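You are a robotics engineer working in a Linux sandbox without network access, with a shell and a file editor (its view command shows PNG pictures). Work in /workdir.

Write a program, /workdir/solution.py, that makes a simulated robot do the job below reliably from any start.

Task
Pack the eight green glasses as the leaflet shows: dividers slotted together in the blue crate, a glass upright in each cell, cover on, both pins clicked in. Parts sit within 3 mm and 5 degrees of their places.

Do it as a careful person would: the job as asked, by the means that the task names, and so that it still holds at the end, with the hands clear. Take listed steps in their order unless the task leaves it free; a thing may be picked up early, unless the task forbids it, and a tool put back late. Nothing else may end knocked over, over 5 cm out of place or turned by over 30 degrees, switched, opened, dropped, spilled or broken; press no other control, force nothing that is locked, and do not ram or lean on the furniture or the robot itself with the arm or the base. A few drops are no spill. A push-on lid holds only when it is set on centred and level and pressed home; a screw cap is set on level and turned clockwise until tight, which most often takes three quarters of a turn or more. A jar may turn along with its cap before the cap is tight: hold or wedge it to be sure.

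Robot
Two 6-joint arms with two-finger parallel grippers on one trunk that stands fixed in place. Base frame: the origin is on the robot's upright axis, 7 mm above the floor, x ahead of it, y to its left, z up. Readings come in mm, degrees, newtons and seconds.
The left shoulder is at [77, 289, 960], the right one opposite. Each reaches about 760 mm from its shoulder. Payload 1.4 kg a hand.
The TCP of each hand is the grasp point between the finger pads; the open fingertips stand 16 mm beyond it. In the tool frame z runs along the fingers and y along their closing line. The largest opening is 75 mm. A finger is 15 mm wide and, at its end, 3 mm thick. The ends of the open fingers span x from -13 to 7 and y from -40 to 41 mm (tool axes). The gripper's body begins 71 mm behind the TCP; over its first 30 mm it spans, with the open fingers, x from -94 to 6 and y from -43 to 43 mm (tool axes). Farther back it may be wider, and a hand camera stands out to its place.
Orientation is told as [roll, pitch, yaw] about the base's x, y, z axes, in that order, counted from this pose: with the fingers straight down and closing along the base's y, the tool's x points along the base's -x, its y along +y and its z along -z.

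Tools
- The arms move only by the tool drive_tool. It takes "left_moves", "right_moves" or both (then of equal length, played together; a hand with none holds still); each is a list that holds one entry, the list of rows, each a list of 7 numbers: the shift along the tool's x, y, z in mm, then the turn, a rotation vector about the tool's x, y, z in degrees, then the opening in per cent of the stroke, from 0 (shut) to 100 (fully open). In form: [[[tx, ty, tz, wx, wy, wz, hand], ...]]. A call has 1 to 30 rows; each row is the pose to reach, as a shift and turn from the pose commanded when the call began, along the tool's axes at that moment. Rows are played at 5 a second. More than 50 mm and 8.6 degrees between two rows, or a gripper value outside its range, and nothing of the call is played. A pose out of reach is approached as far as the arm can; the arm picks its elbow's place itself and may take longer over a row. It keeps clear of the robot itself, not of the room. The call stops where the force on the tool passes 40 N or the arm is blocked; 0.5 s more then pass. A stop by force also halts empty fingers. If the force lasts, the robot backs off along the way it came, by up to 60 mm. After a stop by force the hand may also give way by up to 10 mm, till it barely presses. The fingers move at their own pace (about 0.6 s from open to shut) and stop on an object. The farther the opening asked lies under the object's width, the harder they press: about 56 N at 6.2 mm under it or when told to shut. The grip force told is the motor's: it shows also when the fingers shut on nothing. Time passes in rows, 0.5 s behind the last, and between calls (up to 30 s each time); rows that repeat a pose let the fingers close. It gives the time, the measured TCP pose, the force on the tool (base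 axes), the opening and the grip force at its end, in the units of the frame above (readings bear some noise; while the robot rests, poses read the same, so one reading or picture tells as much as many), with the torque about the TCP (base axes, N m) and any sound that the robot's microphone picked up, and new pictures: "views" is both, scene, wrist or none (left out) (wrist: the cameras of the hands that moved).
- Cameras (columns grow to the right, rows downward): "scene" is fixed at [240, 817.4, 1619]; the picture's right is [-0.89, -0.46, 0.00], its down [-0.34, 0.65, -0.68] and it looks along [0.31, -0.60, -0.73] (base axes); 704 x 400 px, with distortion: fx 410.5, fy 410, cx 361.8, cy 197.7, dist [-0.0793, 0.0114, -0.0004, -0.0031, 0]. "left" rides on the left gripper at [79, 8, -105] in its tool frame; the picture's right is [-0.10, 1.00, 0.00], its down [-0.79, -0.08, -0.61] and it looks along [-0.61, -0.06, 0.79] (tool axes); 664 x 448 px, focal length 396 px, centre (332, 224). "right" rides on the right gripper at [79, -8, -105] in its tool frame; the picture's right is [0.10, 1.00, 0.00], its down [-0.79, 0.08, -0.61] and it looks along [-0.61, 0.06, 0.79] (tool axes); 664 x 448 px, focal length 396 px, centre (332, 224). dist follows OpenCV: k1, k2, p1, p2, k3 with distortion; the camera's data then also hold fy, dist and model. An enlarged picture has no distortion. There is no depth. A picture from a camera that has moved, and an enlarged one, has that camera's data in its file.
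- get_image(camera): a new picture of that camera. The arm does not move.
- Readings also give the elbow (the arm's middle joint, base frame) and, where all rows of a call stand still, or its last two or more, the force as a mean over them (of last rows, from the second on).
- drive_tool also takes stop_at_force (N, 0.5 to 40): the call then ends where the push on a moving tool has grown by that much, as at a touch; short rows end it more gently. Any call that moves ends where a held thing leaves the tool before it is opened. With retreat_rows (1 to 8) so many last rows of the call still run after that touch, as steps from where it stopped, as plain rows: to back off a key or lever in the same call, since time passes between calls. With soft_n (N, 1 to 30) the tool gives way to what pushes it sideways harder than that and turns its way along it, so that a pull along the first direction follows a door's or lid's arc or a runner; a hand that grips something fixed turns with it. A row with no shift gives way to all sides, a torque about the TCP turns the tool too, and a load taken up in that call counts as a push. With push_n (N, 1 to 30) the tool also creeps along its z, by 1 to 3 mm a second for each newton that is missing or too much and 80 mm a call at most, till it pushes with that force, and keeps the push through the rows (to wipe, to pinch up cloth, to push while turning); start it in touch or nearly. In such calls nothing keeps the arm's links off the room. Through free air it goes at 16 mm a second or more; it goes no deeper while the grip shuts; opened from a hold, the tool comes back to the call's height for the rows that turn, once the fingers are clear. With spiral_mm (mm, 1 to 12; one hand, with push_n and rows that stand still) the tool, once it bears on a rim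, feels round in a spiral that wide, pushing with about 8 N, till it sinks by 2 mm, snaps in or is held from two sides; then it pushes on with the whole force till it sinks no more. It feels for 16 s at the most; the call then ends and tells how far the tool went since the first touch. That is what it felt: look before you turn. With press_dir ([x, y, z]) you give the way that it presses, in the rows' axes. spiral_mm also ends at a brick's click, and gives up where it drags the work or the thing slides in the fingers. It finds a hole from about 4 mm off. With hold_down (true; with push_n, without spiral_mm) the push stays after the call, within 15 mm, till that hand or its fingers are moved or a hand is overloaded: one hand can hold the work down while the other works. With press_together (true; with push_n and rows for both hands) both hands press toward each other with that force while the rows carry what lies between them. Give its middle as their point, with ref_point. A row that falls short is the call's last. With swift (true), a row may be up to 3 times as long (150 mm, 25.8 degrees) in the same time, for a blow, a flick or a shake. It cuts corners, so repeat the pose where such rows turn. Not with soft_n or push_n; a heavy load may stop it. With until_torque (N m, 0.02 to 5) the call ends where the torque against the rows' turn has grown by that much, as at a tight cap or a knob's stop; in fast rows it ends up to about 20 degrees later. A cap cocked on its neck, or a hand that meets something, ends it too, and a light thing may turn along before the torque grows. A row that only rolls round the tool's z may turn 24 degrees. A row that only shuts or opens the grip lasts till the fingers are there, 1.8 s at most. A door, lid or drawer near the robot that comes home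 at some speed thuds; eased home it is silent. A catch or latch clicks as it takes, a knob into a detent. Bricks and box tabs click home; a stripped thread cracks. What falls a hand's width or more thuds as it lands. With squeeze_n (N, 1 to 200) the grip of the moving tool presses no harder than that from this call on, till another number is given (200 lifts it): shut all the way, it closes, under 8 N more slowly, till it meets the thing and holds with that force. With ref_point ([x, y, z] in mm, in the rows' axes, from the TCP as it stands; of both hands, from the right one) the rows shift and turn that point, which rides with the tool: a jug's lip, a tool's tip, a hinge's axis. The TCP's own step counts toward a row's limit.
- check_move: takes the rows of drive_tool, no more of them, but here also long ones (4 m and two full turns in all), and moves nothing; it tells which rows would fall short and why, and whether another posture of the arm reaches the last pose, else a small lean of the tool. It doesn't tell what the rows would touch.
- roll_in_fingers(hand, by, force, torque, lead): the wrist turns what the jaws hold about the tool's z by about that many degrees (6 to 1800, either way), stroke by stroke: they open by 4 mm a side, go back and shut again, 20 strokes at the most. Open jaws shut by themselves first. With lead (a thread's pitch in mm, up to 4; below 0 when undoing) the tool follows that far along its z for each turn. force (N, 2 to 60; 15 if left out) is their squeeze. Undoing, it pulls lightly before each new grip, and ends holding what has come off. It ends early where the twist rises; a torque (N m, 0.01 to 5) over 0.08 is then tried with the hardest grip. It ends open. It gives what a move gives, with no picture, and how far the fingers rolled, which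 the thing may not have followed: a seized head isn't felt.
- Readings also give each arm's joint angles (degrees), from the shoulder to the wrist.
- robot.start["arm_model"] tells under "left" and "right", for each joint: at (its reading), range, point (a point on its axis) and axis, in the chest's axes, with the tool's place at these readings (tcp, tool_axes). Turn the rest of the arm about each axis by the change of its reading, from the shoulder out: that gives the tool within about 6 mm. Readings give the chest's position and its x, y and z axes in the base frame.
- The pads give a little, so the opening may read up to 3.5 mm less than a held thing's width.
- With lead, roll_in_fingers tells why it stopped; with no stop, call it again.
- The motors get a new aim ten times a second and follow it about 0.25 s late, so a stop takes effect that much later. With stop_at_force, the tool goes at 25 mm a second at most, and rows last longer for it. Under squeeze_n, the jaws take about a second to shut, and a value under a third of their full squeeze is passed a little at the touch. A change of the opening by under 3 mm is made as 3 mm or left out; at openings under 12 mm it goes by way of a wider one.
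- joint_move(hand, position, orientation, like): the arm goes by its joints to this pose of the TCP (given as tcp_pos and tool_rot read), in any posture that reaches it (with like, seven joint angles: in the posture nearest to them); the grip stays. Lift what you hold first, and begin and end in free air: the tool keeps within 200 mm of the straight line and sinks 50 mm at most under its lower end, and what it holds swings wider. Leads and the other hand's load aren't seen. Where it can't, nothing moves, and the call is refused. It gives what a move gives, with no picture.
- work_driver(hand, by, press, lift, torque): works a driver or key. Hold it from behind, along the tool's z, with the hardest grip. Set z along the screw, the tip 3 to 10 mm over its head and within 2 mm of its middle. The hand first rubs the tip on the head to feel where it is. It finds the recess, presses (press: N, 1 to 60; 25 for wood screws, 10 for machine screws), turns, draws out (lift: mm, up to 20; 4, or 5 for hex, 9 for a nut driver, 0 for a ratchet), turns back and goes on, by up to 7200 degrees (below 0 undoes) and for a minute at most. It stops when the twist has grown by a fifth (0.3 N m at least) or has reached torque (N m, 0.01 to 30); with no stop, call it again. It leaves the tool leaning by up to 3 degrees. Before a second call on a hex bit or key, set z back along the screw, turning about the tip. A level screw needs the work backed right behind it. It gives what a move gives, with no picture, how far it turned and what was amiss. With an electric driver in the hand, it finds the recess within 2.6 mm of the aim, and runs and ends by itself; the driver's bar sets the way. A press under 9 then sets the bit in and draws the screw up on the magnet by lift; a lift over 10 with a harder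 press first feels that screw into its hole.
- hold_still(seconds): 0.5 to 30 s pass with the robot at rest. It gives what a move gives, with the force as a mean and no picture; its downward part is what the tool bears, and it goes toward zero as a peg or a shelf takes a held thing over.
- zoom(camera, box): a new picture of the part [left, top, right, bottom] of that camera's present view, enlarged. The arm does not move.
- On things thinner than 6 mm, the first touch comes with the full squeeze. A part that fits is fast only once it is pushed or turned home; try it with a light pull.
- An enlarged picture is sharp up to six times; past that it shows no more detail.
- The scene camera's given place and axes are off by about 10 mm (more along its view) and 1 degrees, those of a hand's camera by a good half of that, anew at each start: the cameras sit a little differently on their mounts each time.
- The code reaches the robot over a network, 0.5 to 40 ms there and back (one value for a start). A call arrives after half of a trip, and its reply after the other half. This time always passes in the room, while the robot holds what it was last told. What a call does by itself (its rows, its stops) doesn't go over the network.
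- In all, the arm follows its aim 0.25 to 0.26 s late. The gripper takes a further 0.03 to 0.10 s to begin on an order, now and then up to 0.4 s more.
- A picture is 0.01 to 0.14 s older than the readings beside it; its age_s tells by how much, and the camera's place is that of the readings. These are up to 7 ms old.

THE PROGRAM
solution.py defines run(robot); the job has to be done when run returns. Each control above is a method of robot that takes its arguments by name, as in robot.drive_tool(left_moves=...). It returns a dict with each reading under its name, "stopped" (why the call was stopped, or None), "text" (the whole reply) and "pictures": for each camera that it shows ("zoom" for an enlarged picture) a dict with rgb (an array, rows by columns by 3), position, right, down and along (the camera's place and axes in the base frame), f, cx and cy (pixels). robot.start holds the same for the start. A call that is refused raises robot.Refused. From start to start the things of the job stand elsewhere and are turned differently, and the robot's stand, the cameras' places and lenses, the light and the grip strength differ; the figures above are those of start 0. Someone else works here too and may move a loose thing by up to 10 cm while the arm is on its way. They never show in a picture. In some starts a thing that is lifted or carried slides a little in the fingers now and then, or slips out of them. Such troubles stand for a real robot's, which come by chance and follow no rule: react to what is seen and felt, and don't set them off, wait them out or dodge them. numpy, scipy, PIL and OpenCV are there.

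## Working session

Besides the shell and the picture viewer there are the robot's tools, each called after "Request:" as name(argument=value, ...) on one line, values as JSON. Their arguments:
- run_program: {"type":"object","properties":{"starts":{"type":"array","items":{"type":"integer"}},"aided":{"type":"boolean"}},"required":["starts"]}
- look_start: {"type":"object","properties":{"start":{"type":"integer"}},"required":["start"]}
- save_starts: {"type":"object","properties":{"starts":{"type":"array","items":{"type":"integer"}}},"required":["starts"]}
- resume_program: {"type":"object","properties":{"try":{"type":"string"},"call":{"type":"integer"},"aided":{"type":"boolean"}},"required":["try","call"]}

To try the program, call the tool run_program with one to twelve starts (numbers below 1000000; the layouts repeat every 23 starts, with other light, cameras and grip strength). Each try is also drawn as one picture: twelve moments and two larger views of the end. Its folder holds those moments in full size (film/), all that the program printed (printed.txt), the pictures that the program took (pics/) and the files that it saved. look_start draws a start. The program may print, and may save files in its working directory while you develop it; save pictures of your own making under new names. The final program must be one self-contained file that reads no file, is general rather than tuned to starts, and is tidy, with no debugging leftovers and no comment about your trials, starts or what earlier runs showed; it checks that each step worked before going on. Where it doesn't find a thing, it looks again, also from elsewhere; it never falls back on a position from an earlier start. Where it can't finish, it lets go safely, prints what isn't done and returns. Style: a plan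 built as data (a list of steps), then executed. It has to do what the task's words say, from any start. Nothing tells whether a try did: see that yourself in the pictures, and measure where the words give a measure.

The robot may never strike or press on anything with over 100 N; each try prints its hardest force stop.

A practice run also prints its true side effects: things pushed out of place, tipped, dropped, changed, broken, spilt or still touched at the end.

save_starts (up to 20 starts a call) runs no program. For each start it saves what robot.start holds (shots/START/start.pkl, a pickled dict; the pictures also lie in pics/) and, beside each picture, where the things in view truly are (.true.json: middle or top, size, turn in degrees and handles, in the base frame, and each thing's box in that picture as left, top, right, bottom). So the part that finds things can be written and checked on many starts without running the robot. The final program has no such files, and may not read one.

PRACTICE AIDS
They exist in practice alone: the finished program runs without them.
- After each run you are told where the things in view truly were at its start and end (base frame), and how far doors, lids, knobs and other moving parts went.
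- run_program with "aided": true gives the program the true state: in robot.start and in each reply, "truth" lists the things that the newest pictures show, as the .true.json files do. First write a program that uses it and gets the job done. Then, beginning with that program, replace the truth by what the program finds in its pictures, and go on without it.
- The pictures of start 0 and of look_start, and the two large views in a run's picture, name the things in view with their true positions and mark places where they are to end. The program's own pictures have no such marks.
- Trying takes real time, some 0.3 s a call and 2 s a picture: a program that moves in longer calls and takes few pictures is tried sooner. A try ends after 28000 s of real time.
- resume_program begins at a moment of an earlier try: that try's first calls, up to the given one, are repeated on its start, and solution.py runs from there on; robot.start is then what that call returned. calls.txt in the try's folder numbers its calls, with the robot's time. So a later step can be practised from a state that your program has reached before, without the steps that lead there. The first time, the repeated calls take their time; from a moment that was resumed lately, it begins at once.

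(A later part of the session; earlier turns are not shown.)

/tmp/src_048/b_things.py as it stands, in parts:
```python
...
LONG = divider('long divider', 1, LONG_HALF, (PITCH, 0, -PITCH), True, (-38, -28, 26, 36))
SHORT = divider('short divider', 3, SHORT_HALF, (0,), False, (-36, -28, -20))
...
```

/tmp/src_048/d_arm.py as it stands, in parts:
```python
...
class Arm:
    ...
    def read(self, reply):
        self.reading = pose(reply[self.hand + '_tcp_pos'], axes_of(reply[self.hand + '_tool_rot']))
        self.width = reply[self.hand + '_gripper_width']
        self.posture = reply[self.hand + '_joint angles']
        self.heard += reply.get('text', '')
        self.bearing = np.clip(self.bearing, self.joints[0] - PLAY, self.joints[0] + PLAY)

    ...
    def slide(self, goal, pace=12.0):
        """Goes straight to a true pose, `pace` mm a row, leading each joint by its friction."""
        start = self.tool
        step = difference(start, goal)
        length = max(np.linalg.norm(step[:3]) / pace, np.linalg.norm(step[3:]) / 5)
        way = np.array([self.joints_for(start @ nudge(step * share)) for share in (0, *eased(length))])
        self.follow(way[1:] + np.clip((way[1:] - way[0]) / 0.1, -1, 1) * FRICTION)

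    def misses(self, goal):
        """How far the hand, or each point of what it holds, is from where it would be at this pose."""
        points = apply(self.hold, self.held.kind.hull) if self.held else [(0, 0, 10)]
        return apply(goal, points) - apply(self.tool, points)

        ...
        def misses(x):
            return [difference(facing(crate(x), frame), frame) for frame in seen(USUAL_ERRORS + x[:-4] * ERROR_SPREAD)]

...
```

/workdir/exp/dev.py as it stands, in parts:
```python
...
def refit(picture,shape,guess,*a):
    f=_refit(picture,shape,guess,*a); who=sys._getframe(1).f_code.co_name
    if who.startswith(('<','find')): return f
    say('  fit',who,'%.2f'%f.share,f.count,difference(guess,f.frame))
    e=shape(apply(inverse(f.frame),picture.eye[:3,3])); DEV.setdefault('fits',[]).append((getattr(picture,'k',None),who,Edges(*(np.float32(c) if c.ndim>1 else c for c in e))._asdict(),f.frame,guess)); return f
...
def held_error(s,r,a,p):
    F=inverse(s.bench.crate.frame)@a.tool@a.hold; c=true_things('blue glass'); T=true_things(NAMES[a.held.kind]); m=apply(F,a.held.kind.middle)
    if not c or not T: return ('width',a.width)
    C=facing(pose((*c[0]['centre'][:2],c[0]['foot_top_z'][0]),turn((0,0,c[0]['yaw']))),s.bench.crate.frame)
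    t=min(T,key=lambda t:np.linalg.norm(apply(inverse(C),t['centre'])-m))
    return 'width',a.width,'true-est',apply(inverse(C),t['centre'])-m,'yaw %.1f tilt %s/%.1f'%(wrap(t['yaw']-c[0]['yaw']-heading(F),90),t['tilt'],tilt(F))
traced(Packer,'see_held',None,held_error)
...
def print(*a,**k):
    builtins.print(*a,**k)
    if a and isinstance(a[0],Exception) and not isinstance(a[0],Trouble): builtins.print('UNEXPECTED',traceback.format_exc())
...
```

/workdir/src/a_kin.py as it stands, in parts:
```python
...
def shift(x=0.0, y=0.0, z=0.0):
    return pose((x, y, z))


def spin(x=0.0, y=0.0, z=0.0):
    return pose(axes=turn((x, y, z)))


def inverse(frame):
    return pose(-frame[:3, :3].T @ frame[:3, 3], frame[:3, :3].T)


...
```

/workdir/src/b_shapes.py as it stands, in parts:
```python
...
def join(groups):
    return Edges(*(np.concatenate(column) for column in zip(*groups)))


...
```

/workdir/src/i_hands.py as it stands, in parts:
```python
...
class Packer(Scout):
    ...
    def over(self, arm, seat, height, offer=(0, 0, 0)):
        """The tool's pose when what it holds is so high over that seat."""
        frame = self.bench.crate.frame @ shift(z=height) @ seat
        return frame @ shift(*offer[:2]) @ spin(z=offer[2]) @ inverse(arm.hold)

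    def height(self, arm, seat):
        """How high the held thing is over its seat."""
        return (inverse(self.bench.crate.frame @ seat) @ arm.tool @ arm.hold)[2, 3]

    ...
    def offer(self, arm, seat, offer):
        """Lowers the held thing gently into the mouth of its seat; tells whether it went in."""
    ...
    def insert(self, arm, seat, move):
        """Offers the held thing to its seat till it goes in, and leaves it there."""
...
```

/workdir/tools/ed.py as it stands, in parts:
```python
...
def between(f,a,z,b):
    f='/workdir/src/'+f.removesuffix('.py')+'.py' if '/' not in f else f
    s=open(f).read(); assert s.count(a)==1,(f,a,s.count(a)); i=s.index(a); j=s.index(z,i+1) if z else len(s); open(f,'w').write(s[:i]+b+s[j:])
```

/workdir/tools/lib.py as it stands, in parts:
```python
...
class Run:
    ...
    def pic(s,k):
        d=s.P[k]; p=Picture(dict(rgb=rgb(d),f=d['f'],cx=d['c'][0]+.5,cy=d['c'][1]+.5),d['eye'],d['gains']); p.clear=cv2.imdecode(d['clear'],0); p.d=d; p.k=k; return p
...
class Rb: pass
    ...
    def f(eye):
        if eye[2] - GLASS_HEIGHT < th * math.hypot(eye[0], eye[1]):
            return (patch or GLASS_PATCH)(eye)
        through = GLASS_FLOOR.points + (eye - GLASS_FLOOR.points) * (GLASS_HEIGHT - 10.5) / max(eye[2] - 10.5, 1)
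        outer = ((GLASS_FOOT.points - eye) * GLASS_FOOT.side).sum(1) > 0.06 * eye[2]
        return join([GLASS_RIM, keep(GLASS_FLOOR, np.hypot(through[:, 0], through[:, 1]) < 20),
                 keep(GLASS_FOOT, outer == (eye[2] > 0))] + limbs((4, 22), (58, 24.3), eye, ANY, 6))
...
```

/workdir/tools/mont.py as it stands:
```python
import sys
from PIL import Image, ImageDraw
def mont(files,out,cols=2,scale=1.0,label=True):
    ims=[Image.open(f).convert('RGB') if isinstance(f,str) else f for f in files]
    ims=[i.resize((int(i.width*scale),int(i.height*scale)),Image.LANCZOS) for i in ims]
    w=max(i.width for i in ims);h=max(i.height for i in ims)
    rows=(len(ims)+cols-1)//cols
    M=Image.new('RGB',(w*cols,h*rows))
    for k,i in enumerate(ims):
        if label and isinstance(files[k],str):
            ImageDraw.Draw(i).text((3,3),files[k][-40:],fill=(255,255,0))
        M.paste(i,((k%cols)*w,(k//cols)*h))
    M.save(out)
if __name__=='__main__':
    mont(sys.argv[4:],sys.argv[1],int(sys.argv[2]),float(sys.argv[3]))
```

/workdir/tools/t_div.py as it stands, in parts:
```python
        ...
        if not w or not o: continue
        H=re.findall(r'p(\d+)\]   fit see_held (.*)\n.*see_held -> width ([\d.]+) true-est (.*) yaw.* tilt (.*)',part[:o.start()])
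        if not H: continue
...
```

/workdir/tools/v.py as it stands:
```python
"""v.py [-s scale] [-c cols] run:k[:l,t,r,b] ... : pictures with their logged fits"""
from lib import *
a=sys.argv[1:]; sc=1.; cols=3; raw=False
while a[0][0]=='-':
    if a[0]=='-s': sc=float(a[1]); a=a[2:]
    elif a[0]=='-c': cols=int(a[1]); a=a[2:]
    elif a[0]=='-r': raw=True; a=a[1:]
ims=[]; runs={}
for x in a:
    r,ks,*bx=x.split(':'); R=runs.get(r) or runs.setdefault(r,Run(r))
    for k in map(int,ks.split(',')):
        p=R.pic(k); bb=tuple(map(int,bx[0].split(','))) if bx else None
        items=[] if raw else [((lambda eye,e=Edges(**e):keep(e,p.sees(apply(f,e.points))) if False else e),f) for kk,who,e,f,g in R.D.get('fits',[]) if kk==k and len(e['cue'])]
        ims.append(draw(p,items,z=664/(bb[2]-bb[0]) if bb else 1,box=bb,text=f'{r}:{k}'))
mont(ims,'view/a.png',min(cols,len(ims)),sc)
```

Request:
run_program(starts=[104,110,107,102,106,22], aided=true)

```text
start 104: the program ran to its end; ended at 788 s after 619 calls; force stops 0; side effects: none; picture: runs/050_start104/film.png
truly, at the start (base frame, mm): blue glass crate middle [491.0, 45.0, 768.0], turned -96.0 degrees; long divider middle [516.0, 406.0, 773.0], turned -5.0 degrees; short divider middle [595.0, 441.0, 773.0], turned -5.0 degrees; short divider middle [445.0, 455.0, 773.0], turned -5.0 degrees; short divider middle [524.0, 490.0, 773.0], turned -5.0 degrees; green dessert glass middle [529.0, -191.0, 786.0], turned -40.0 degrees; green dessert glass middle [501.0, -287.0, 786.0], turned -97.0 degrees; green dessert glass middle [512.0, -366.0, 786.0], turned 43.0 degrees; green dessert glass middle [431.0, -197.0, 786.0], turned -97.0 degrees; green dessert glass middle [422.0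, -277.0, 786.0], turned -97.0 degrees; green dessert glass middle [412.0, -356.0, 786.0], turned -97.0 degrees; green dessert glass middle [322.0, -149.0, 786.0], turned 35.0 degrees; green dessert glass middle [323.0, -286.0, 786.0], turned -62.0 degrees; clear crate cover middle [507.0, 311.0, 785.0], turned -5.0 degrees; red locking pin middle [352.0, -349.0, 775.0], turned -97.0 degrees; red locking pin middle [264.0, -354.0, 762.0], turned -115.0 degrees
truly, at the end (base frame, mm): blue glass crate middle [491.0, 45.0, 768.0], turned -96.0 degrees; long divider middle [492.0, 45.0, 769.0], turned -96.0 degrees; short divider middle [485.0, -18.0, 769.0], turned -6.0 degrees; short divider middle [498.0, 109.0, 769.0], turned -5.0 degrees; short divider middle [492.0, 45.0, 769.0], turned -6.0 degrees; green dessert glass middle [529.0, -191.0, 786.0], turned -40.0 degrees; green dessert glass middle [501.0, -287.0, 786.0], turned -97.0 degrees; green dessert glass middle [512.0, -366.0, 786.0], turned 43.0 degrees; green dessert glass middle [431.0, -197.0, 786.0], turned -97.0 degrees; green dessert glass middle [422.0, -277.0, 786.0], turned -97.0 degrees; green dessert glass middle [412.0, -356.0, 786.0], turned -97.0 degrees; green dessert glass middle [322.0, -149.0, 786.0], turned 35.0 degrees; clear crate cover middle [507.0, 311.0, 785.0], turned -5.0 degrees; glass board middle [407.0, -275.0, 757.0], turned -97.0 degrees

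start 110: the program ran to its end; ended at 378 s after 246 calls; force stops 0; side effects: none; picture: runs/050_start110/film.png
truly, at the start (base frame, mm): blue glass crate middle [463.0, 153.0, 757.0], turned -1.0 degrees; long divider middle [381.0, 513.0, 762.0], turned 15.0 degrees; short divider middle [442.0, 573.0, 762.0], turned 15.0 degrees; short divider middle [297.0, 534.0, 762.0], turned 15.0 degrees; short divider middle [359.0, 594.0, 762.0], turned 15.0 degrees; green dessert glass middle [624.0, 0.0, 771.0], turned 0.0 degrees; green dessert glass middle [631.0, -138.0, 775.0], turned -78.0 degrees; green dessert glass middle [705.0, -216.0, 772.0], turned 47.0 degrees; green dessert glass middle [524.0, -61.0, 775.0], turned 179.0 degrees; green dessert glass middle [560.0, -139.0, 775.0], turned 123.0 degrees; green dessert glass middle [593.0, -244.0, 775.0], turned 31.0 degrees; green dessert glass middle [390.0, -53.0, 772.0], turned -154.0 degrees; green dessert glass middle [475.0, -172.0, 775.0], turned -78.0 degrees; clear crate cover middle [405.0, 420.0, 775.0], turned 15.0 degrees; red locking pin middle [426.0, -116.0, 752.0], turned 119.0 degrees; red locking pin middle [434.0, -222.0, 752.0], turned -67.0 degrees
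truly, at the end (base frame, mm): blue glass crate middle [442.0, 151.0, 757.0], turned -66.0 degrees; long divider middle [442.0, 151.0, 758.0], turned -66.0 degrees; short divider middle [469.0, 92.0, 758.0], turned 24.0 degrees; short divider middle [442.0, 151.0, 758.0], turned 24.0 degrees; short divider middle [416.0, 209.0, 758.0], turned 24.0 degrees; green dessert glass middle [624.0, 0.0, 771.0], turned 0.0 degrees; green dessert glass middle [631.0, -138.0, 775.0], turned -78.0 degrees; green dessert glass middle [705.0, -216.0, 772.0], turned 47.0 degrees; green dessert glass middle [524.0, -61.0, 775.0], turned 179.0 degrees; green dessert glass middle [560.0, -139.0, 775.0], turned 123.0 degrees; green dessert glass middle [593.0, -244.0, 775.0], turned 31.0 degrees; green dessert glass middle [390.0, -53.0, 772.0], turned -154.0 degrees; green dessert glass middle [475.0, -172.0, 775.0], turned -78.0 degrees; clear crate cover middle [405.0, 420.0, 775.0], turned 15.0 degrees; red locking pin middle [426.0, -116.0, 752.0], turned 119.0 degrees; red locking pin middle [434.0, -222.0, 752.0], turned -67.0 degrees

start 107: the program ran to its end; ended at 601 s after 419 calls; force stops 0; side effects: none; picture: runs/050_start107/film.png
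truly, at the start (base frame, mm): blue glass crate middle [538.0, -241.0, 755.0], turned 144.0 degrees; long divider middle [614.0, 148.0, 760.0], turned -13.0 degrees; short divider middle [696.0, 172.0, 760.0], turned -13.0 degrees; short divider middle [550.0, 206.0, 760.0], turned -13.0 degrees; short divider middle [633.0, 230.0, 760.0], turned -13.0 degrees; green dessert glass middle [586.0, -461.0, 773.0], turned -103.0 degrees; green dessert glass middle [568.0, -539.0, 773.0], turned -103.0 degrees; green dessert glass middle [409.0, -368.0, 770.0], turned -98.0 degrees; green dessert glass middle [515.0, -431.0, 773.0], turned -157.0 degrees; green dessert glass middle [490.0, -520.0, 773.0], turned -103.0 degrees; green dessert glass middle [472.0, -598.0, 773.0], turned -103.0 degrees; green dessert glass middle [316.0, -545.0, 770.0], turned -78.0 degrees; green dessert glass middle [412.0, -502.0, 773.0], turned -103.0 degrees; clear crate cover middle [592.0, 54.0, 772.0], turned -13.0 degrees; red locking pin middle [560.0, -598.0, 749.0], turned -12.0 degrees; red locking pin middle [310.0, -481.0, 741.0], turned 16.0 degrees
truly, at the end (base frame, mm): blue glass crate middle [440.0, -164.0, 755.0], turned -102.0 degrees; long divider middle [440.0, -163.0, 756.0], turned -102.0 degrees; short divider middle [440.0, -164.0, 756.0], turned -12.0 degrees; short divider middle [427.0, -226.0, 756.0], turned -12.0 degrees; short divider middle [454.0, -101.0, 756.0], turned -12.0 degrees; green dessert glass middle [586.0, -461.0, 773.0], turned -103.0 degrees; green dessert glass middle [568.0, -539.0, 773.0], turned -103.0 degrees; green dessert glass middle [409.0, -368.0, 770.0], turned -98.0 degrees; green dessert glass middle [515.0, -431.0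, 773.0], turned -157.0 degrees; green dessert glass middle [490.0, -520.0, 773.0], turned -103.0 degrees; green dessert glass middle [472.0, -598.0, 773.0], turned -103.0 degrees; green dessert glass middle [316.0, -545.0, 770.0], turned -78.0 degrees; green dessert glass middle [412.0, -502.0, 773.0], turned -103.0 degrees; clear crate cover middle [592.0, 55.0, 772.0], turned -13.0 degrees; red locking pin middle [560.0, -598.0, 749.0], turned -12.0 degrees; red locking pin middle [310.0, -481.0, 741.0], turned 16.0 degrees

start 102: the program ran to its end; ended at 391 s after 273 calls; force stops 0; side effects: none; picture: runs/050_start102/film.png
truly, at the start (base frame, mm): blue glass crate middle [426.0, 0.0, 756.0], turned 93.0 degrees; long divider middle [392.0, 373.0, 761.0], turned 5.0 degrees; short divider middle [463.0, 422.0, 761.0], turned 5.0 degrees; short divider middle [313.0, 408.0, 761.0], turned 5.0 degrees; short divider middle [384.0, 457.0, 761.0], turned 5.0 degrees; green dessert glass middle [598.0, -220.0, 774.0], turned -45.0 degrees; green dessert glass middle [584.0, -299.0, 774.0], turned -82.0 degrees; green dessert glass middle [603.0, -384.0, 774.0], turned 93.0 degrees; green dessert glass middle [494.0, -230.0, 774.0], turned -82.0 degrees; green dessert glass middle [504.0, -309.0, 774.0], turned -82.0 degrees; green dessert glass middle [527.0, -410.0, 774.0], turned 51.0 degrees; green dessert glass middle [425.0, -287.0, 774.0], turned 10.0 degrees; green dessert glass middle [341.0, -315.0, 772.0], turned -136.0 degrees; clear crate cover middle [401.0, 277.0, 774.0], turned 5.0 degrees; red locking pin middle [456.0, -397.0, 763.0], turned -82.0 degrees; divider board middle [395.0, 343.0, 743.0], turned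 -85.0 degrees
truly, at the end (base frame, mm): blue glass crate middle [426.0, 0.0, 756.0], turned 93.0 degrees; long divider middle [426.0, 0.0, 757.0], turned -87.0 degrees; short divider middle [430.0, -64.0, 757.0], turned 3.0 degrees; short divider middle [423.0, 64.0, 757.0], turned 2.0 degrees; short divider middle [426.0, 0.0, 757.0], turned 2.0 degrees; green dessert glass middle [598.0, -220.0, 774.0], turned -45.0 degrees; green dessert glass middle [584.0, -299.0, 774.0], turned -82.0 degrees; green dessert glass middle [603.0, -384.0, 774.0], turned 93.0 degrees; green dessert glass middle [494.0, -230.0, 774.0], turned -82.0 degrees; green dessert glass middle [504.0, -309.0, 774.0], turned -82.0 degrees; green dessert glass middle [527.0, -410.0, 774.0], turned 51.0 degrees; green dessert glass middle [425.0, -287.0, 774.0], turned 10.0 degrees; green dessert glass middle [341.0, -315.0, 772.0], turned -136.0 degrees; clear crate cover middle [401.0, 277.0, 774.0], turned 5.0 degrees; red locking pin middle [456.0, -397.0, 763.0], turned -82.0 degrees; divider board middle [395.0, 343.0, 743.0], turned -85.0 degrees

start 106: the program ran to its end; ended at 412 s after 297 calls; force stops 0; side effects: none; picture: runs/050_start106/film.png
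truly, at the start (base frame, mm): blue glass crate middle [424.0, 175.0, 762.0], turned 117.0 degrees; long divider middle [403.0, 535.0, 767.0], turned 12.0 degrees; short divider middle [467.0, 592.0, 767.0], turned 12.0 degrees; short divider middle [321.0, 561.0, 767.0], turned 12.0 degrees; short divider middle [385.0, 617.0, 767.0], turned 12.0 degrees; green dessert glass middle [614.0, -34.0, 780.0], turned -77.0 degrees; green dessert glass middle [632.0, -112.0, 780.0], turned -77.0 degrees; green dessert glass middle [650.0, -190.0, 780.0], turned -77.0 degrees; green dessert glass middle [536.0, -52.0, 780.0], turned -77.0 degrees; green dessert glass middle [554.0, -130.0, 780.0], turned -77.0 degrees; green dessert glass middle [572.0, -208.0, 780.0], turned -77.0 degrees; green dessert glass middle [458.0, -71.0, 780.0], turned -77.0 degrees; green dessert glass middle [386.0, -127.0, 778.0], turned -156.0 degrees; clear crate cover middle [423.0, 441.0, 780.0], turned 12.0 degrees; red locking pin middle [526.0, -246.0, 757.0], turned -71.0 degrees; red locking pin middle [481.0, -139.0, 757.0], turned 156.0 degrees
truly, at the end (base frame, mm): blue glass crate middle [424.0, 175.0, 762.0], turned 117.0 degrees; long divider middle [425.0, 175.0, 763.0], turned -63.0 degrees; short divider middle [454.0, 117.0, 763.0], turned 27.0 degrees; short divider middle [396.0, 232.0, 763.0], turned 27.0 degrees; short divider middle [425.0, 175.0, 763.0], turned 27.0 degrees; green dessert glass middle [614.0, -34.0, 780.0], turned -77.0 degrees; green dessert glass middle [632.0, -112.0, 780.0], turned -77.0 degrees; green dessert glass middle [650.0, -190.0, 780.0], turned -77.0 degrees; green dessert glass middle [536.0, -52.0, 780.0], turned -77.0 degrees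; green dessert glass middle [554.0, -130.0, 780.0], turned -77.0 degrees; green dessert glass middle [572.0, -208.0, 780.0], turned -77.0 degrees; green dessert glass middle [458.0, -71.0, 780.0], turned -77.0 degrees; clear crate cover middle [423.0, 441.0, 780.0], turned 12.0 degrees; red locking pin middle [526.0, -246.0, 757.0], turned -71.0 degrees; divider board middle [409.0, 506.0, 749.0], turned -78.0 degrees

start 22: the program ran to its end; ended at 421 s after 279 calls; force stops 0; side effects: none; picture: runs/050_start22/film.png
truly, at the start (base frame, mm): blue glass crate middle [503.0, 66.0, 770.0], turned 85.0 degrees; long divider middle [461.0, 441.0, 775.0], turned 8.0 degrees; short divider middle [529.0, 493.0, 775.0], turned 8.0 degrees; short divider middle [381.0, 471.0, 775.0], turned 8.0 degrees; short divider middle [449.0, 524.0, 775.0], turned 8.0 degrees; green dessert glass middle [638.0, -170.0, 788.0], turned -159.0 degrees; green dessert glass middle [643.0, -240.0, 788.0], turned -83.0 degrees; green dessert glass middle [710.0, -336.0, 785.0], turned -119.0 degrees; green dessert glass middle [554.0, -170.0, 788.0], turned -83.0 degrees; green dessert glass middle [563.0, -250.0, 788.0], turned -83.0 degrees; green dessert glass middle [573.0, -338.0, 788.0], turned -159.0 degrees; green dessert glass middle [441.0, -178.0, 788.0], turned -173.0 degrees; green dessert glass middle [495.0, -235.0, 788.0], turned 179.0 degrees; clear crate cover middle [476.0, 346.0, 788.0], turned 8.0 degrees; red locking pin middle [361.0, -306.0, 757.0], turned -1.0 degrees; red locking pin middle [421.0, -231.0, 765.0], turned -167.0 degrees
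truly, at the end (base frame, mm): blue glass crate middle [503.0, 66.0, 770.0], turned 85.0 degrees; long divider middle [504.0, 66.0, 771.0], turned -95.0 degrees; short divider middle [498.0, 3.0, 771.0], turned -5.0 degrees; short divider middle [509.0, 130.0, 771.0], turned -5.0 degrees; short divider middle [503.0, 67.0, 771.0], turned -5.0 degrees; green dessert glass middle [638.0, -170.0, 788.0], turned -159.0 degrees; green dessert glass middle [643.0, -240.0, 788.0], turned -83.0 degrees; green dessert glass middle [710.0, -336.0, 785.0], turned -119.0 degrees; green dessert glass middle [554.0, -170.0, 788.0], turned -83.0 degrees; green dessert glass middle [563.0, -250.0, 788.0], turned -83.0 degrees; green dessert glass middle [573.0, -338.0, 788.0], turned -159.0 degrees; green dessert glass middle [441.0, -178.0, 788.0], turned -173.0 degrees; green dessert glass middle [495.0, -235.0, 788.0], turned 179.0 degrees; clear crate cover middle [476.0, 346.0, 788.0], turned 8.0 degrees; red locking pin middle [361.0, -306.0, 757.0], turned -1.0 degrees; red locking pin middle [421.0, -231.0, 765.0], turned -167.0 degrees
```

```bash
cd /workdir && python3 tools/s.py 050 | cut -c1-500; python3 tools/fin.py 050; grep -h "NOTE\|ROCK\|rock\|offer" runs/050*/out.txt | cut -d' ' -f1,4- | tr '\n' ' ' | sed 's/\[[0-9]* NOTE/\n/g'
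```

```text
22:  Llo5 <c95p39 NOTE -8>~F.~F.G.@ Lsh5 <c181p57 NOTE -7>~T. Lsh5 <c214p65 NOTE -8>~T. Lsh10 <c252p74 NOTE 6>~T.@ [421s p80 cpu 20] {'NOTE -': 3}
102:  Llo5 <c91p37 NOTE -7>~F.~F.G.@ Lsh5 <c174p55 NOTE -6>~T. Lsh10 <c210p64 NOTE -5>. Lsh10 <c246p73 NOTE -8>~T.@ [390s p79 cpu 17] {'NOTE -': 4}
104:  Llo5 <c97p41 NOTE 8>~F.~F.G.~F.~F.G.~F.~F.G...G..~F.G...G..~F.G.~F.~F.G <c438p111 stopped in row 7 (left hand): the held thing left the tool; the commanded pose i> <c438p111 the left arm was stopped: stopped in row 7 (left hand): the held thing left the > Llo5 <c453p115 NOTE -5>~T.@ Lsh5 <c489p126 NOTE 7>~T. Lsh10 <c523p134 NOTE 4>~T. Lsh15 <c557p142 NOTE 4>..G.@ [788s p156 cpu 31] {'NOTE ': 4}
106:  Llo5 <c94p39 NOTE 8>~F.~F.G.@ Lsh5 <c171p58 NOTE 4>~T. Lsh5 <c202p66 NOTE 7>~T. Lsh10 <c234p74 NOTE 6>..G.@ [412s p90 cpu 19] {'NOTE ': 4}
107: @ Rcr10>@ Llo35 <c116p45 NOTE 7>~F.~F.G.@@ Rcr0>@ Lsh35 <c230p70 NOTE 5>.@ Rcr0>@ Lsh21 <c302p87 NOTE -8>.~T. Lsh35 <c350p99 NOTE 5>~F.~F.G.@ [601s p115 cpu 35] {'NOTE ': 3}
110: @ Lcr0>@ Llo5 <c123p48 NOTE 7>~T.@ Lsh1 <c157p57 NOTE -6>~T. Lsh5 <c189p66 NOTE 5>~T. Lsh5 <c220p74 NOTE 4>~T.@ [378s p80 cpu 30] {'NOTE ': 3}
050_start22 lo 1.0/0/0 | sh 1.0/0/0 | gl(0!)  | co(0!)  | pi(0!) 
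050_start102 lo 0.0/0/0 | sh 0.7/0/0 | gl(0!)  | co(0!)  | pi(0!) 
050_start104 lo 1.0/0/0 | sh 1.0/0/0 | gl(0!)  | co(0!)  | pi(0!) 
050_start106 lo 1.0/0/0 | sh 1.4/0/0 | gl(0!)  | co(0!)  | pi(0!) 
050_start107 lo 1.0/0/0 | sh 0.8/0/0 | gl(0!)  | co(0!)  | pi(0!) 
050_start110 lo 0.0/0/0 | sh 1.1/0/0 | gl(0!)  | co(0!)  | pi(0!) 

 -7 [107 ROCK 28.6 -0.004 [114 rock -> False 23.9 [114 offer -> False (0, 0, 0) 23.9 [125 ROCK 24.9 -0.008 [132 rock -> False 22.3 [132 offer -> False (0, 0, 0) 22.3 [158 offer -> True [0. 0. 0.] -0.1 
 -6 [189 ROCK 27.8 0.002 [192 rock -> True 3.5 [194 offer -> True (0, 0, 0) 3.8 
 -5 [232 offer -> True (0, 0, 0) 3.8 
 -8 [259 ROCK 30.6 0.012 [262 rock -> True 6.5 [264 offer -> True (0, 0, 0) 5.4 
 8 [108 ROCK 28.6 0.003 [115 rock -> False 26.1 [115 offer -> False (0, 0, 0) 26.1 [126 ROCK 23.7 -0.017 [133 rock -> False 26.7 [133 offer -> False (0, 0, 0) 26.7 [155 offer -> False [0. 0. 0.] 36.7 [165 ROCK 26.0 0.034 [165 rock -> False 26.0 [165 offer -> False [-2.5 -0.  -0. ] 26.0 [176 ROCK 22.9 0.036 [176 rock -> False 22.9 [176 offer -> False [2.5 0.  0. ] 22.9 [201 offer -> False [0 0 0] 36.4 [215 ROCK 27.0 0.037 [215 rock -> False 27.0 [215 offer -> False [ 0 -2  0] 27.0 [225 ROCK 24.1 0.028 [225 rock -> False 24.1 [225 offer -> False [0 2 0] 24.1 [250 offer -> False [0 0 0] 45.5 [269 offer -> False [-2 -2  0] 45.7 [288 offer -> False [2 2 0] 44.2 [308 offer -> False [0 0 0] 36.7 [315 offer -> False [-2  2  0] 36.5 [323 ROCK 24.9 0.034 [323 rock -> False 24.9 [323 offer -> False [ 2 -2  0] 24.9 [343 offer -> False [0 0 0] 37.8 [349 offer -> False [-5  0  0] 37.3 [355 offer -> False [5 0 0] 38.3 [375 offer -> False [0. 0. 0.] 36.4 [383 offer -> False [-0.  -0.  -0.8] 36.1 [392 ROCK 25.2 0.034 [392 rock -> False 25.2 [392 offer -> False [0.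  0.  0.8] 25.2 [413 offer -> False [0. 0. 0.] 36.7 [421 ROCK 26.1 0.039 [421 rock -> False 26.1 [421 offer -> False [-0.  -4.5 -0. ] 26.1 [428 ROCK 22.1 0.027 [428 rock -> False 22.1 [428 offer -> False [0.  4.5 0. ] 22.1 
 -5 [468 ROCK 22.6 0.010 [469 rock -> True 5.7 [471 offer -> True (0, 0, 0) 3.5 
 7 [505 ROCK 18.9 -0.007 [507 rock -> True 0.9 [509 offer -> True (0, 0, 0) -0.2 
 4 [539 ROCK 19.4 -0.003 [541 rock -> True -0.1 [543 offer -> True (0, 0, 0) -1.0 
 4 [572 offer -> False (0, 0, 0) 36.9 [586 offer -> False (0, 0, 0) 36.3 [610 offer -> True [0. 0. 0.] -0.3 
 8 [108 ROCK 26.5 0.037 [108 rock -> False 26.5 [108 offer -> False (0, 0, 0) 26.5 [120 ROCK 26.7 0.012 [127 rock -> False 24.4 [127 offer -> False (0, 0, 0) 24.4 [153 offer -> True [0. 0. 0.] -0.9 
 4 [184 ROCK 21.3 0.001 [186 rock -> True 1.0 [188 offer -> True (0, 0, 0) 0.3 
 7 [216 ROCK 20.6 -0.001 [218 rock -> True 0.6 [220 offer -> True (0, 0, 0) -0.3 
 6 [248 offer -> False (0, 0, 0) 37.2 [262 offer -> False (0, 0, 0) 37.8 [288 offer -> True [0. 0. 0.] -0.5 
 7 [127 ROCK 23.2 0.030 [127 rock -> False 23.2 [127 offer -> False (0, 0, 0) 23.2 [143 ROCK 24.0 0.004 [150 rock -> False 12.6 [150 offer -> False (0, 0, 0) 12.6 [188 offer -> True [0. 0. 0.] -1.3 
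 5 [255 offer -> True (0, 0, 0) 0.2 
 -8 [315 offer -> False (0, 0, 0) 38.5 [329 ROCK 27.1 0.014 [332 rock -> True 5.4 [334 offer -> True (0, 0, 0) 4.3 
 5 [365 ROCK 31.6 0.030 [365 rock -> False 31.6 [365 offer -> False (0, 0, 0) 31.6 [382 ROCK 30.4 0.030 [382 rock -> False 30.4 [382 offer -> False (0, 0, 0) 30.4 [410 offer -> True [0. 0. 0.] 0.5 
 7 [137 ROCK 18.6 -0.002 [139 rock -> True 3.2 [141 offer -> True (0, 0, 0) 1.5 
 -6 [170 ROCK 25.2 0.002 [171 rock -> True 4.6 [173 offer -> True (0, 0, 0) 3.7 
 5 [202 ROCK 19.8 -0.000 [204 rock -> True -0.4 [206 offer -> True (0, 0, 0) -1.1 
 4 [233 ROCK 19.6 -0.002 [235 rock -> True 0.7 [237 offer -> True (0, 0, 0) -2.4 
 -8 [110 ROCK 26.8 -0.011 [117 rock -> False 24.9 [117 offer -> False (0, 0, 0) 24.9 [129 ROCK 27.8 -0.002 [136 rock -> False 25.7 [136 offer -> False (0, 0, 0) 25.7 [165 offer -> True [0. 0. 0.] -1.7 
 -7 [195 ROCK 31.6 0.002 [198 rock -> True 5.0 [200 offer -> True (0, 0, 0) 4.1 
 -8 [229 ROCK 29.2 0.004 [232 rock -> True 4.1 [234 offer -> True (0, 0, 0) 3.3 
 6 [266 ROCK 19.7 -0.001 [268 rock -> True 1.0 [270 offer -> True (0, 0, 0) -0.8 
```

```bash
cd /workdir && awk '/TAKE left long/{n++} n==1' runs/050_start104/out.txt | grep -v "see_crate\|rock\|ROCK" | sed -e 's/see_held -> width//; s/true-est//; s/ [0-9]*s p/ p/' | tr -s ' ' | cut -c1-90 | awk '/fit see_held/{printf "%s ",$0; next} {print}' | sed 's/\] \[[0-9]* p[0-9]*\]/]/; s/fit see_held//' | head -52
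```

```text
[90 p39] TAKE left long divider [506.7 413.8 775.6] tilt 0 lean 5 cost 0.9 grip 22
[92 p40] fit see_thing 0.80 167 [-0.6 -0.1 -0.2 -0.3 0. -0.1]
[96 p41] fit see_thing 0.74 133 [-0. 0.6 -0.4 0.2 0. 0. ]
[97 p41] NOTE 8
[98 p41] take -> width 2.2 lag [-0.1 0.6 -0.5 0.3 -0.2 -0.2]
[100 p42]  0.84 43 [ 0.6 0.2 -0. 0.5 0.1 0.1] 2.0 [-0.8 1.4 -5.3] yaw 0.1 tilt 3/7.7
[102 p43]  0.82 42 [ 0.5 0.2 -0.2 0.5 0.2 0.1] 2.0 [ 0.6 0.8 -5.6] yaw 0.7 tilt 4/0.4
[106 p44]  0.86 44 [ 0.7 0.2 -0. 0.5 0.1 0.1] 2.0 [-1. -0.7 -5.2] yaw 0.9 tilt 4/0.0
[115 p44] offer -> False (0, 0, 0) 26.1
[118 p45]  0.91 40 [ 0.8 -0.1 0.3 0.1 -0.5 0.3] 2.0 [-3.8 -0.8 0.2] yaw 0.3 tilt 14/0.5
[122 p46]  0.88 42 [ 0.3 0. 0.2 -0.2 -0.3 -0.1] 2.0 [-4.7 -0.3 -0.5] yaw 1.0 tilt 14/0.2
[124 p47]  0.88 43 [ 0.3 0. 0.2 -0. -0.4 -0. ] 2.0 [-4.2 -1. -0.6] yaw 1.0 tilt 13/0.5
[133 p47] offer -> False (0, 0, 0) 26.7
[134 p47] REGRIP
[141 p48] fit see_grip 0.68 76 [-1.5 0.1 -0. -0.1 0. -0.3]
[144 p49]  0.69 35 [-0.4 -0. -0.5 0.1 0.8 0. ] 2.4 [ -1.6 -12.2 -1.3] yaw 0.2 tilt 0/0.9
[146 p50]  0.67 35 [-0.5 -0. -0.5 0. 0.7 -0.1] 2.4 [-14.6 -1. 0.2] yaw 0.5 tilt 1/0.2
[150 p51]  0.67 35 [-0.6 -0. -0.6 0.1 0.8 -0.1] 2.4 [-14.5 -0.3 0.6] yaw 0.0 tilt 1/0.3
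[154 p52]  0.73 37 [-0.7 0. -0.7 0.1 1. -0.1] 2.4 [-14.5 -0.8 0.9] yaw 0.1 tilt 1/0.2
[155 p52] offer -> False [0. 0. 0.] 36.7
[158 p53]  0.71 36 [-0.6 0. -0.7 0.2 1. -0.1] 2.4 [-14.4 -0.7 -0.8] yaw 0.2 tilt 1/0.5
[163 p54]  0.71 37 [-0.7 -0. -0.6 0.1 0.9 -0.1] 2.4 [-13.8 -0.8 0.6] yaw -0.0 tilt 1/0.1
[165 p54] offer -> False [-2.5 -0. -0. ] 26.0
[168 p55]  0.76 39 [-0.5 0.1 -0.6 0.3 1. 0. ] 2.2 [-15.2 -0.3 2.5] yaw 0.4 tilt 4/0.1
[174 p56]  0.76 39 [-0.6 0.1 -0.7 0.2 1. 0. ] 2.2 [-14.8 -0.9 2.6] yaw 0.1 tilt 4/0.1
[176 p56] offer -> False [2.5 0. 0. ] 22.9
[177 p56] REGRIP
[184 p57] fit see_grip 0.59 101 [-1.1 -0.1 -0. 0.3 0. -0. ]
[187 p58]  0.59 30 [-0.2 -0.1 -0.4 -0.1 0.6 -0. ] 2.2 [ -1.4 -15.3 -1.8] yaw 0.9 tilt 0/0.9
[189 p59]  0.65 33 [-0.3 -0. -0.5 0.1 0.6 -0.1] 2.2 [-16.9 -1.2 -0.5] yaw 0.6 tilt 1/0.3
[193 p60]  0.63 32 [-0.4 -0. -0.5 0. 0.6 -0. ] 2.2 [-16.9 -0.8 0.4] yaw -0.0 tilt 1/0.2
[200 p61]  0.67 34 [-0.2 -0. -0.4 0. 0.5 -0.1] 2.2 [-16.7 -1.1 0.2] yaw 0.0 tilt 1/0.3
[201 p61] offer -> False [0 0 0] 36.4
[204 p62]  0.76 39 [ 0.8 -0.1 0. 0. -0.3 -0. ] 2.2 [-17.9 -0.3 0.8] yaw 0.0 tilt 1/0.5
[208 p63]  0.73 37 [-0.5 0. -0.6 0.1 1. -0. ] 2.2 [-17.4 -0.1 -0.4] yaw -0.1 tilt 0/1.5
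[213 p64]  0.71 36 [-0.5 -0. -0.6 0.1 0.9 -0. ] 2.2 [-17. -0.2 -0.4] yaw -0.0 tilt 1/0.1
[215 p64] offer -> False [ 0 -2 0] 27.0
[218 p65]  0.75 38 [-0.2 0.1 -0.5 0.3 0.7 0. ] 2.2 [-17.1 -0.2 2.4] yaw 0.2 tilt 4/0.4
[223 p66]  0.75 38 [-0.5 0.1 -0.6 0.3 0.8 0. ] 2.2 [-16.6 -1. 2.1] yaw 0.1 tilt 4/0.3
[225 p66] offer -> False [0 2 0] 24.1
[226 p66] REGRIP
[233 p67] fit see_grip 0.66 111 [-2.1 -0.1 -0. -0.6 0. -0. ]
[236 p68]  0.77 40 [-0.4 -0. -0.6 0.3 1. 0.1] 2.2 [ -1.3 -17.8 -2.3] yaw 0.0 tilt 0/1.0
[238 p69]  0.78 40 [-0.6 0. -0.6 0.3 0.9 0.1] 2.2 [-21.2 -0.9 0.3] yaw 0.4 tilt 1/0.2
[242 p70]  0.75 39 [-0.2 -0. -0.5 0.2 0.7 -0.1] 2.0 [-19.2 -0.4 -4.4] yaw 0.9 tilt 3/1.0
[250 p70] offer -> False [0 0 0] 45.5
[253 p71]  0.69 35 [-0.4 -0.1 -0.4 -0. 0.6 -0.1] 2.0 [-20. -0.8 -3.7] yaw 0.0 tilt 2/0.8
[261 p72]  0.56 28 [ 0.3 -0.1 -0. -0.2 0. -0.2] 2.0 [-22.2 -1.5 -2.7] yaw 0.1 tilt 1/2.5
[269 p72] offer -> False [-2 -2 0] 45.7
[272 p73]  0.73 37 [-0.2 -0.1 -0.4 -0. 0.5 -0.1] 2.0 [-19.8 -0.3 -3.8] yaw 0.2 tilt 3/0.3
[280 p74]  0.59 30 [ 0.1 -0.1 -0.2 -0.1 0.2 -0.1] 2.0 [-21. -1.2 -2.9] yaw 0.0 tilt 1/2.0
[288 p74] offer -> False [2 2 0] 44.2
```

```bash
cd /workdir && python3 tools/v.py 104:48,57,49,41 && cat > /tmp/t.py <<'EOF'
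import sys; sys.path.insert(0,'/workdir/tools')
from lib import *
for run in sorted(glob.glob('runs/050*'))+sorted(glob.glob('runs/045*'))[:5]:
    R=Run(run)
    for k,w,e,F,G in R.D['fits']:
        if w!='see_grip': continue
        kind=LONG if e['points'][:,0].max()>100 else SHORT; p=R.pic(k)
        if kind is SHORT and '045' in run: continue
        fs=[refit(p,kind.shape,F@shift(x),2,(2,1,.3,5,.1,1)) for x in range(-24,25,4)]
        print(run[-8:],kind.name[:2],k,' '.join('%2.0f'%(100*f.share) for f in fs),'|',max(f.count for f in fs))
EOF
python3 /tmp/t.py
```

```text
start102 lo 46 59 53 48 48 49 49 65 58 56 50 52 57 59 | 68
start104 lo 48 67 69 67 65 66 66 68 70 72 73 84 72 79 | 93
start104 lo 57 64 61 60 61 58 58 60 61 60 63 74 74 64 | 127
start104 lo 67 75 73 67 66 66 66 68 68 71 72 75 83 84 | 141
start104 lo 75 68 66 62 64 64 64 65 67 68 70 69 71 81 | 94
start104 lo 84 76 69 68 67 64 65 66 68 70 72 73 75 80 | 139
start104 lo 93 70 67 67 65 63 65 64 66 67 68 71 71 77 | 129
start104 lo 102 57 48 50 51 52 53 54 55 56 59 56 58 61 | 77
start104 lo 111 61 61 59 59 59 59 60 60 61 61 62 66 66 | 114
start104 sh 150 47 47 48 50 63 65 79 73 68 58 57 59 56 | 96
start106 lo 47 47 45 48 49 49 51 70 61 63 68 69 67 68 | 44
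start106 lo 48 40 47 45 43 49 46 64 57 59 48 65 68 66 | 44
start106 sh 83 27 28 29 30 42 53 80 68 59 29 35 33 33 | 45
start106 sh 84 26 27 30 30 34 69 92 83 62 31 32 24 19 | 45
start107 lo 53 48 49 49 52 57 68 75 71 67 63 62 57 58 | 60
start107 lo 54 45 48 49 52 57 66 78 75 64 64 59 62 59 | 62
start107 sh 108 44 35 37 41 62 68 78 73 53 50 58 64 82 | 49
start107 sh 109 41 41 40 41 42 68 73 77 51 52 51 59 80 | 51
_start22 lo 47 49 47 47 45 58 54 57 51 57 54 56 62 64 | 56
_start26 lo 39 51 51 51 53 53 56 71 54 73 73 64 65 57 | 68
_start46 lo 54 45 33 32 32 38 41 68 45 47 45 47 52 64 | 46
_start54 lo 50 41 38 38 42 42 45 65 59 58 60 65 74 78 | 45
_start55 lo 45 59 46 43 42 45 47 59 51 56 53 54 58 66 | 60
_start63 lo 45 58 44 46 44 44 46 66 62 63 49 52 58 58 | 54
_start63 lo 53 48 47 45 47 48 46 68 55 58 51 55 57 60 | 54
```

View /workdir/view/a.png

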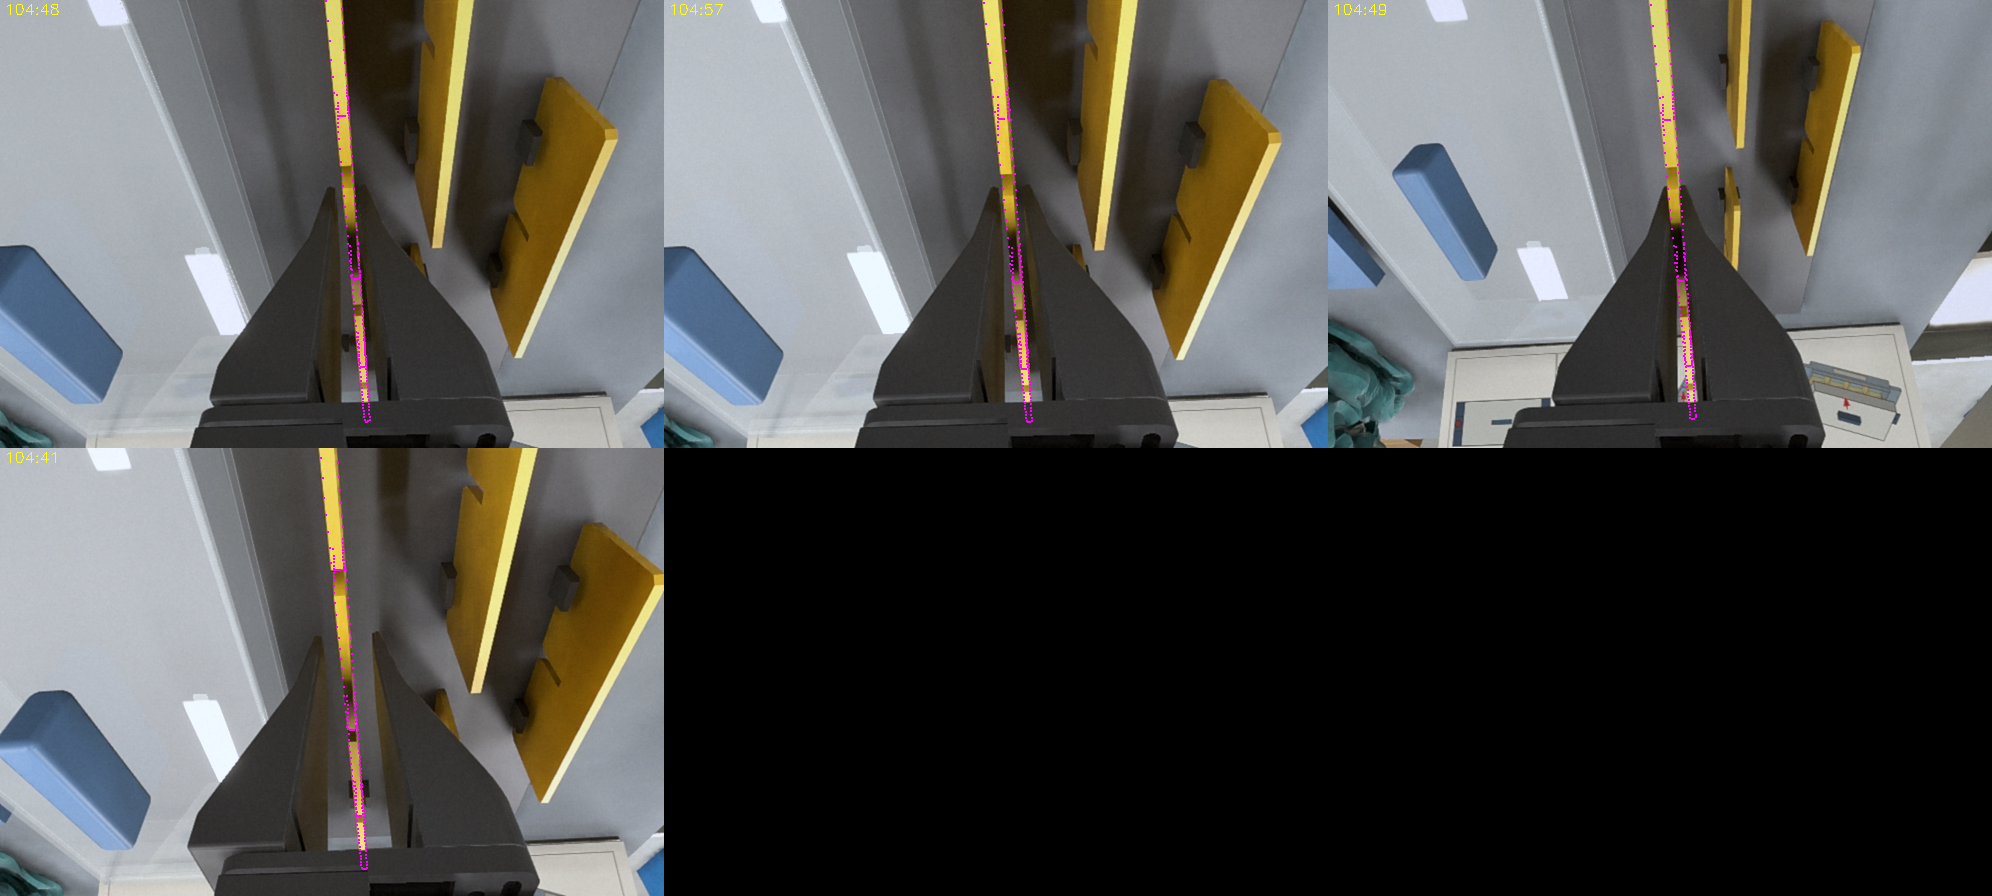

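```bash
cd /workdir && cat > /tmp/e.py <<'EOF'
import sys; sys.path.insert(0,'/workdir/tools')
from ed import *
between('i_hands','    def rock(self','    def offer(self','''    def lower(self, arm, seat, height, offer):
        """Lowers the held thing gently to that height over its seat; tells whether it got there."""
        for _ in range(2):  # a stretched arm trails far behind at first
            arm.slide(self.over(arm, seat, height, offer), 7)
            if self.height(arm, seat) < height + 8:
                return True
        return False

    def rock(self, arm, seat, offer):
        """Rocks a divider that has turned in the fingers and jams between the crate's walls; tells whether it sank."""
        hold = arm.hold
        heights = -arm.misses(self.over(arm, seat, 0, offer))[:, 2]
        if heights.max() > 35 or np.ptp(heights) > 5:  # it rests on the rim
            return False
        for pitch in (-3, 3, -6, 0):
            arm.hold = hold @ spin(y=pitch * np.sign(inverse(hold)[0, 3]))
            arm.slide(self.over(arm, seat, 0, offer), 7)
            if self.height(arm, seat) < 10:
                return True
        return False

''')
between('i_hands','''            arm.slide(self.over(arm, seat, height, offer), 7)
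            if self.height(arm, seat) > height + 8:''','            if height > kind.entry:','''            if not (self.lower(arm, seat, height, offer) or kind in (LONG, SHORT) and self.rock(arm, seat, offer)):
                return False
''')
EOF
python3 /tmp/e.py; sed -n '/def offer/,/def insert/p' src/i_hands.py; python3 - <<'EOF'
import glob,re
for kind in ('glass','cover','pin'):
  out=[]
  for d in sorted(glob.glob('/workdir/runs/04[459]*')):
    for part in open(d+'/out.txt').read().split('TAKE ')[1:]:
        o=re.findall(r'offer -> F\w+ .* (\S+)\n',part)
        if kind in part[:14] and o: out.append(d[-3:]+':'+','.join(o[:6]))
  print(kind,*out)
EOF
grep -v "  fit" runs/049_start100/out.txt | tail -22 | cut -c1-160
```

```text
    def offer(self, arm, seat, offer):
        """Lowers the held thing gently into the mouth of its seat; tells whether it went in."""
        kind = arm.held.kind
        for height in (kind.entry + 6, kind.entry - 14, 10)[:3 if kind.entry > 20 else 1]:
            if not (self.lower(arm, seat, height, offer) or kind in (LONG, SHORT) and self.rock(arm, seat, offer)):
                return False
            if height > kind.entry:
                self.align(arm, seat, kind.entry + 4, offer, 1.5 if kind is GLASS else 0.8)
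        if kind is GLASS:  # nothing guides it to the middle of its cell
            self.align(arm, seat, 0.7, (0.9, 0, 0), 0.6)
        elif kind is PIN:  # pressed this far, it stands firmly enough for the last push
            arm.slide(self.over(arm, seat, 0, offer), 7)
            for force in PUSHES[:3]:
                arm.press(force, self.over(arm, seat, 0, offer))
        else:
            arm.slide(self.over(arm, seat, -3, offer), 7)
            arm.press(4)
        return self.height(arm, seat) < {GLASS: 7, COVER: 3, PIN: 6}.get(kind, 14) or clicked(arm)

    def insert(self, arm, seat, move):
glass t29:56.9,36.6,57.9,41.5,56.8 100:56.2,37.6,56.6,38.5,56.1,57.6 100:56.7,57.2,38.8 105:18.1 106:56.4,56.1 106:56.6 108:36.0
cover t29:11.6,11.4,11.2,11.5,11.8 t61:5.7,7.0,3.3 t64:8.6 t65:7.1 107:7.6
pin t29:10.7,11.0,10.9,11.0 t61:9.0,8.4,6.9,7.0,7.4,7.1 t65:10.6 t70:13.2
[995 1389s p327] offer -> False [0. 0. 0.] 38.8
[998 1392s p328] see_held -> width 45.6 true-est [ 1.4 -0.5 -0.5] yaw -17.9 tilt 2/1.5
[1004 1397s p329] see_held -> width 45.6 true-est [-0.1 -1.2 -0.8] yaw -17.8 tilt 1/1.7
[1007 1400s p330] see_held -> width 45.6 true-est [ 0.2 -0.7 -0.2] yaw -16.9 tilt 1/1.5
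[1015 1408s p331] see_held -> width 45.6 true-est [ 0.4 -0.8 -1.3] yaw -17.0 tilt 1/1.2
[1020 1412s p332] see_held -> width 45.6 true-est [ 0.  -0.5 -0.4] yaw -16.9 tilt 0/0.6
[1020 1412s p332] offer -> True [-2.5 -0.  -0. ] 0.3
[1025 1419s p333] insert -> TRUE [array([0., 0., 0., 0.])]
[1025 1419s p333] CARRY glass 1 call 1025 cpu 133
the left hand finds no place to look from
[1027 1426s p333] CARRY glass 1 call 1027 cpu 133
the left hand finds no place to look from
[1028 1427s p333] CARRY glass 1 call 1028 cpu 133
the left hand finds no place to look from
[1029 1428s p333] CARRY glass 1 call 1029 cpu 133
the left hand finds no place to look from
[1030 1429s p333] CARRY glass 1 call 1030 cpu 133
the left hand finds no place to look from
[1031 1430s p333] CARRY glass 1 call 1031 cpu 133
the left hand finds no place to look from
Not done: stand a glass in each cell; put the cover on; click both pins in; take the hands away
[1033 1433s p333] cpu 132
```

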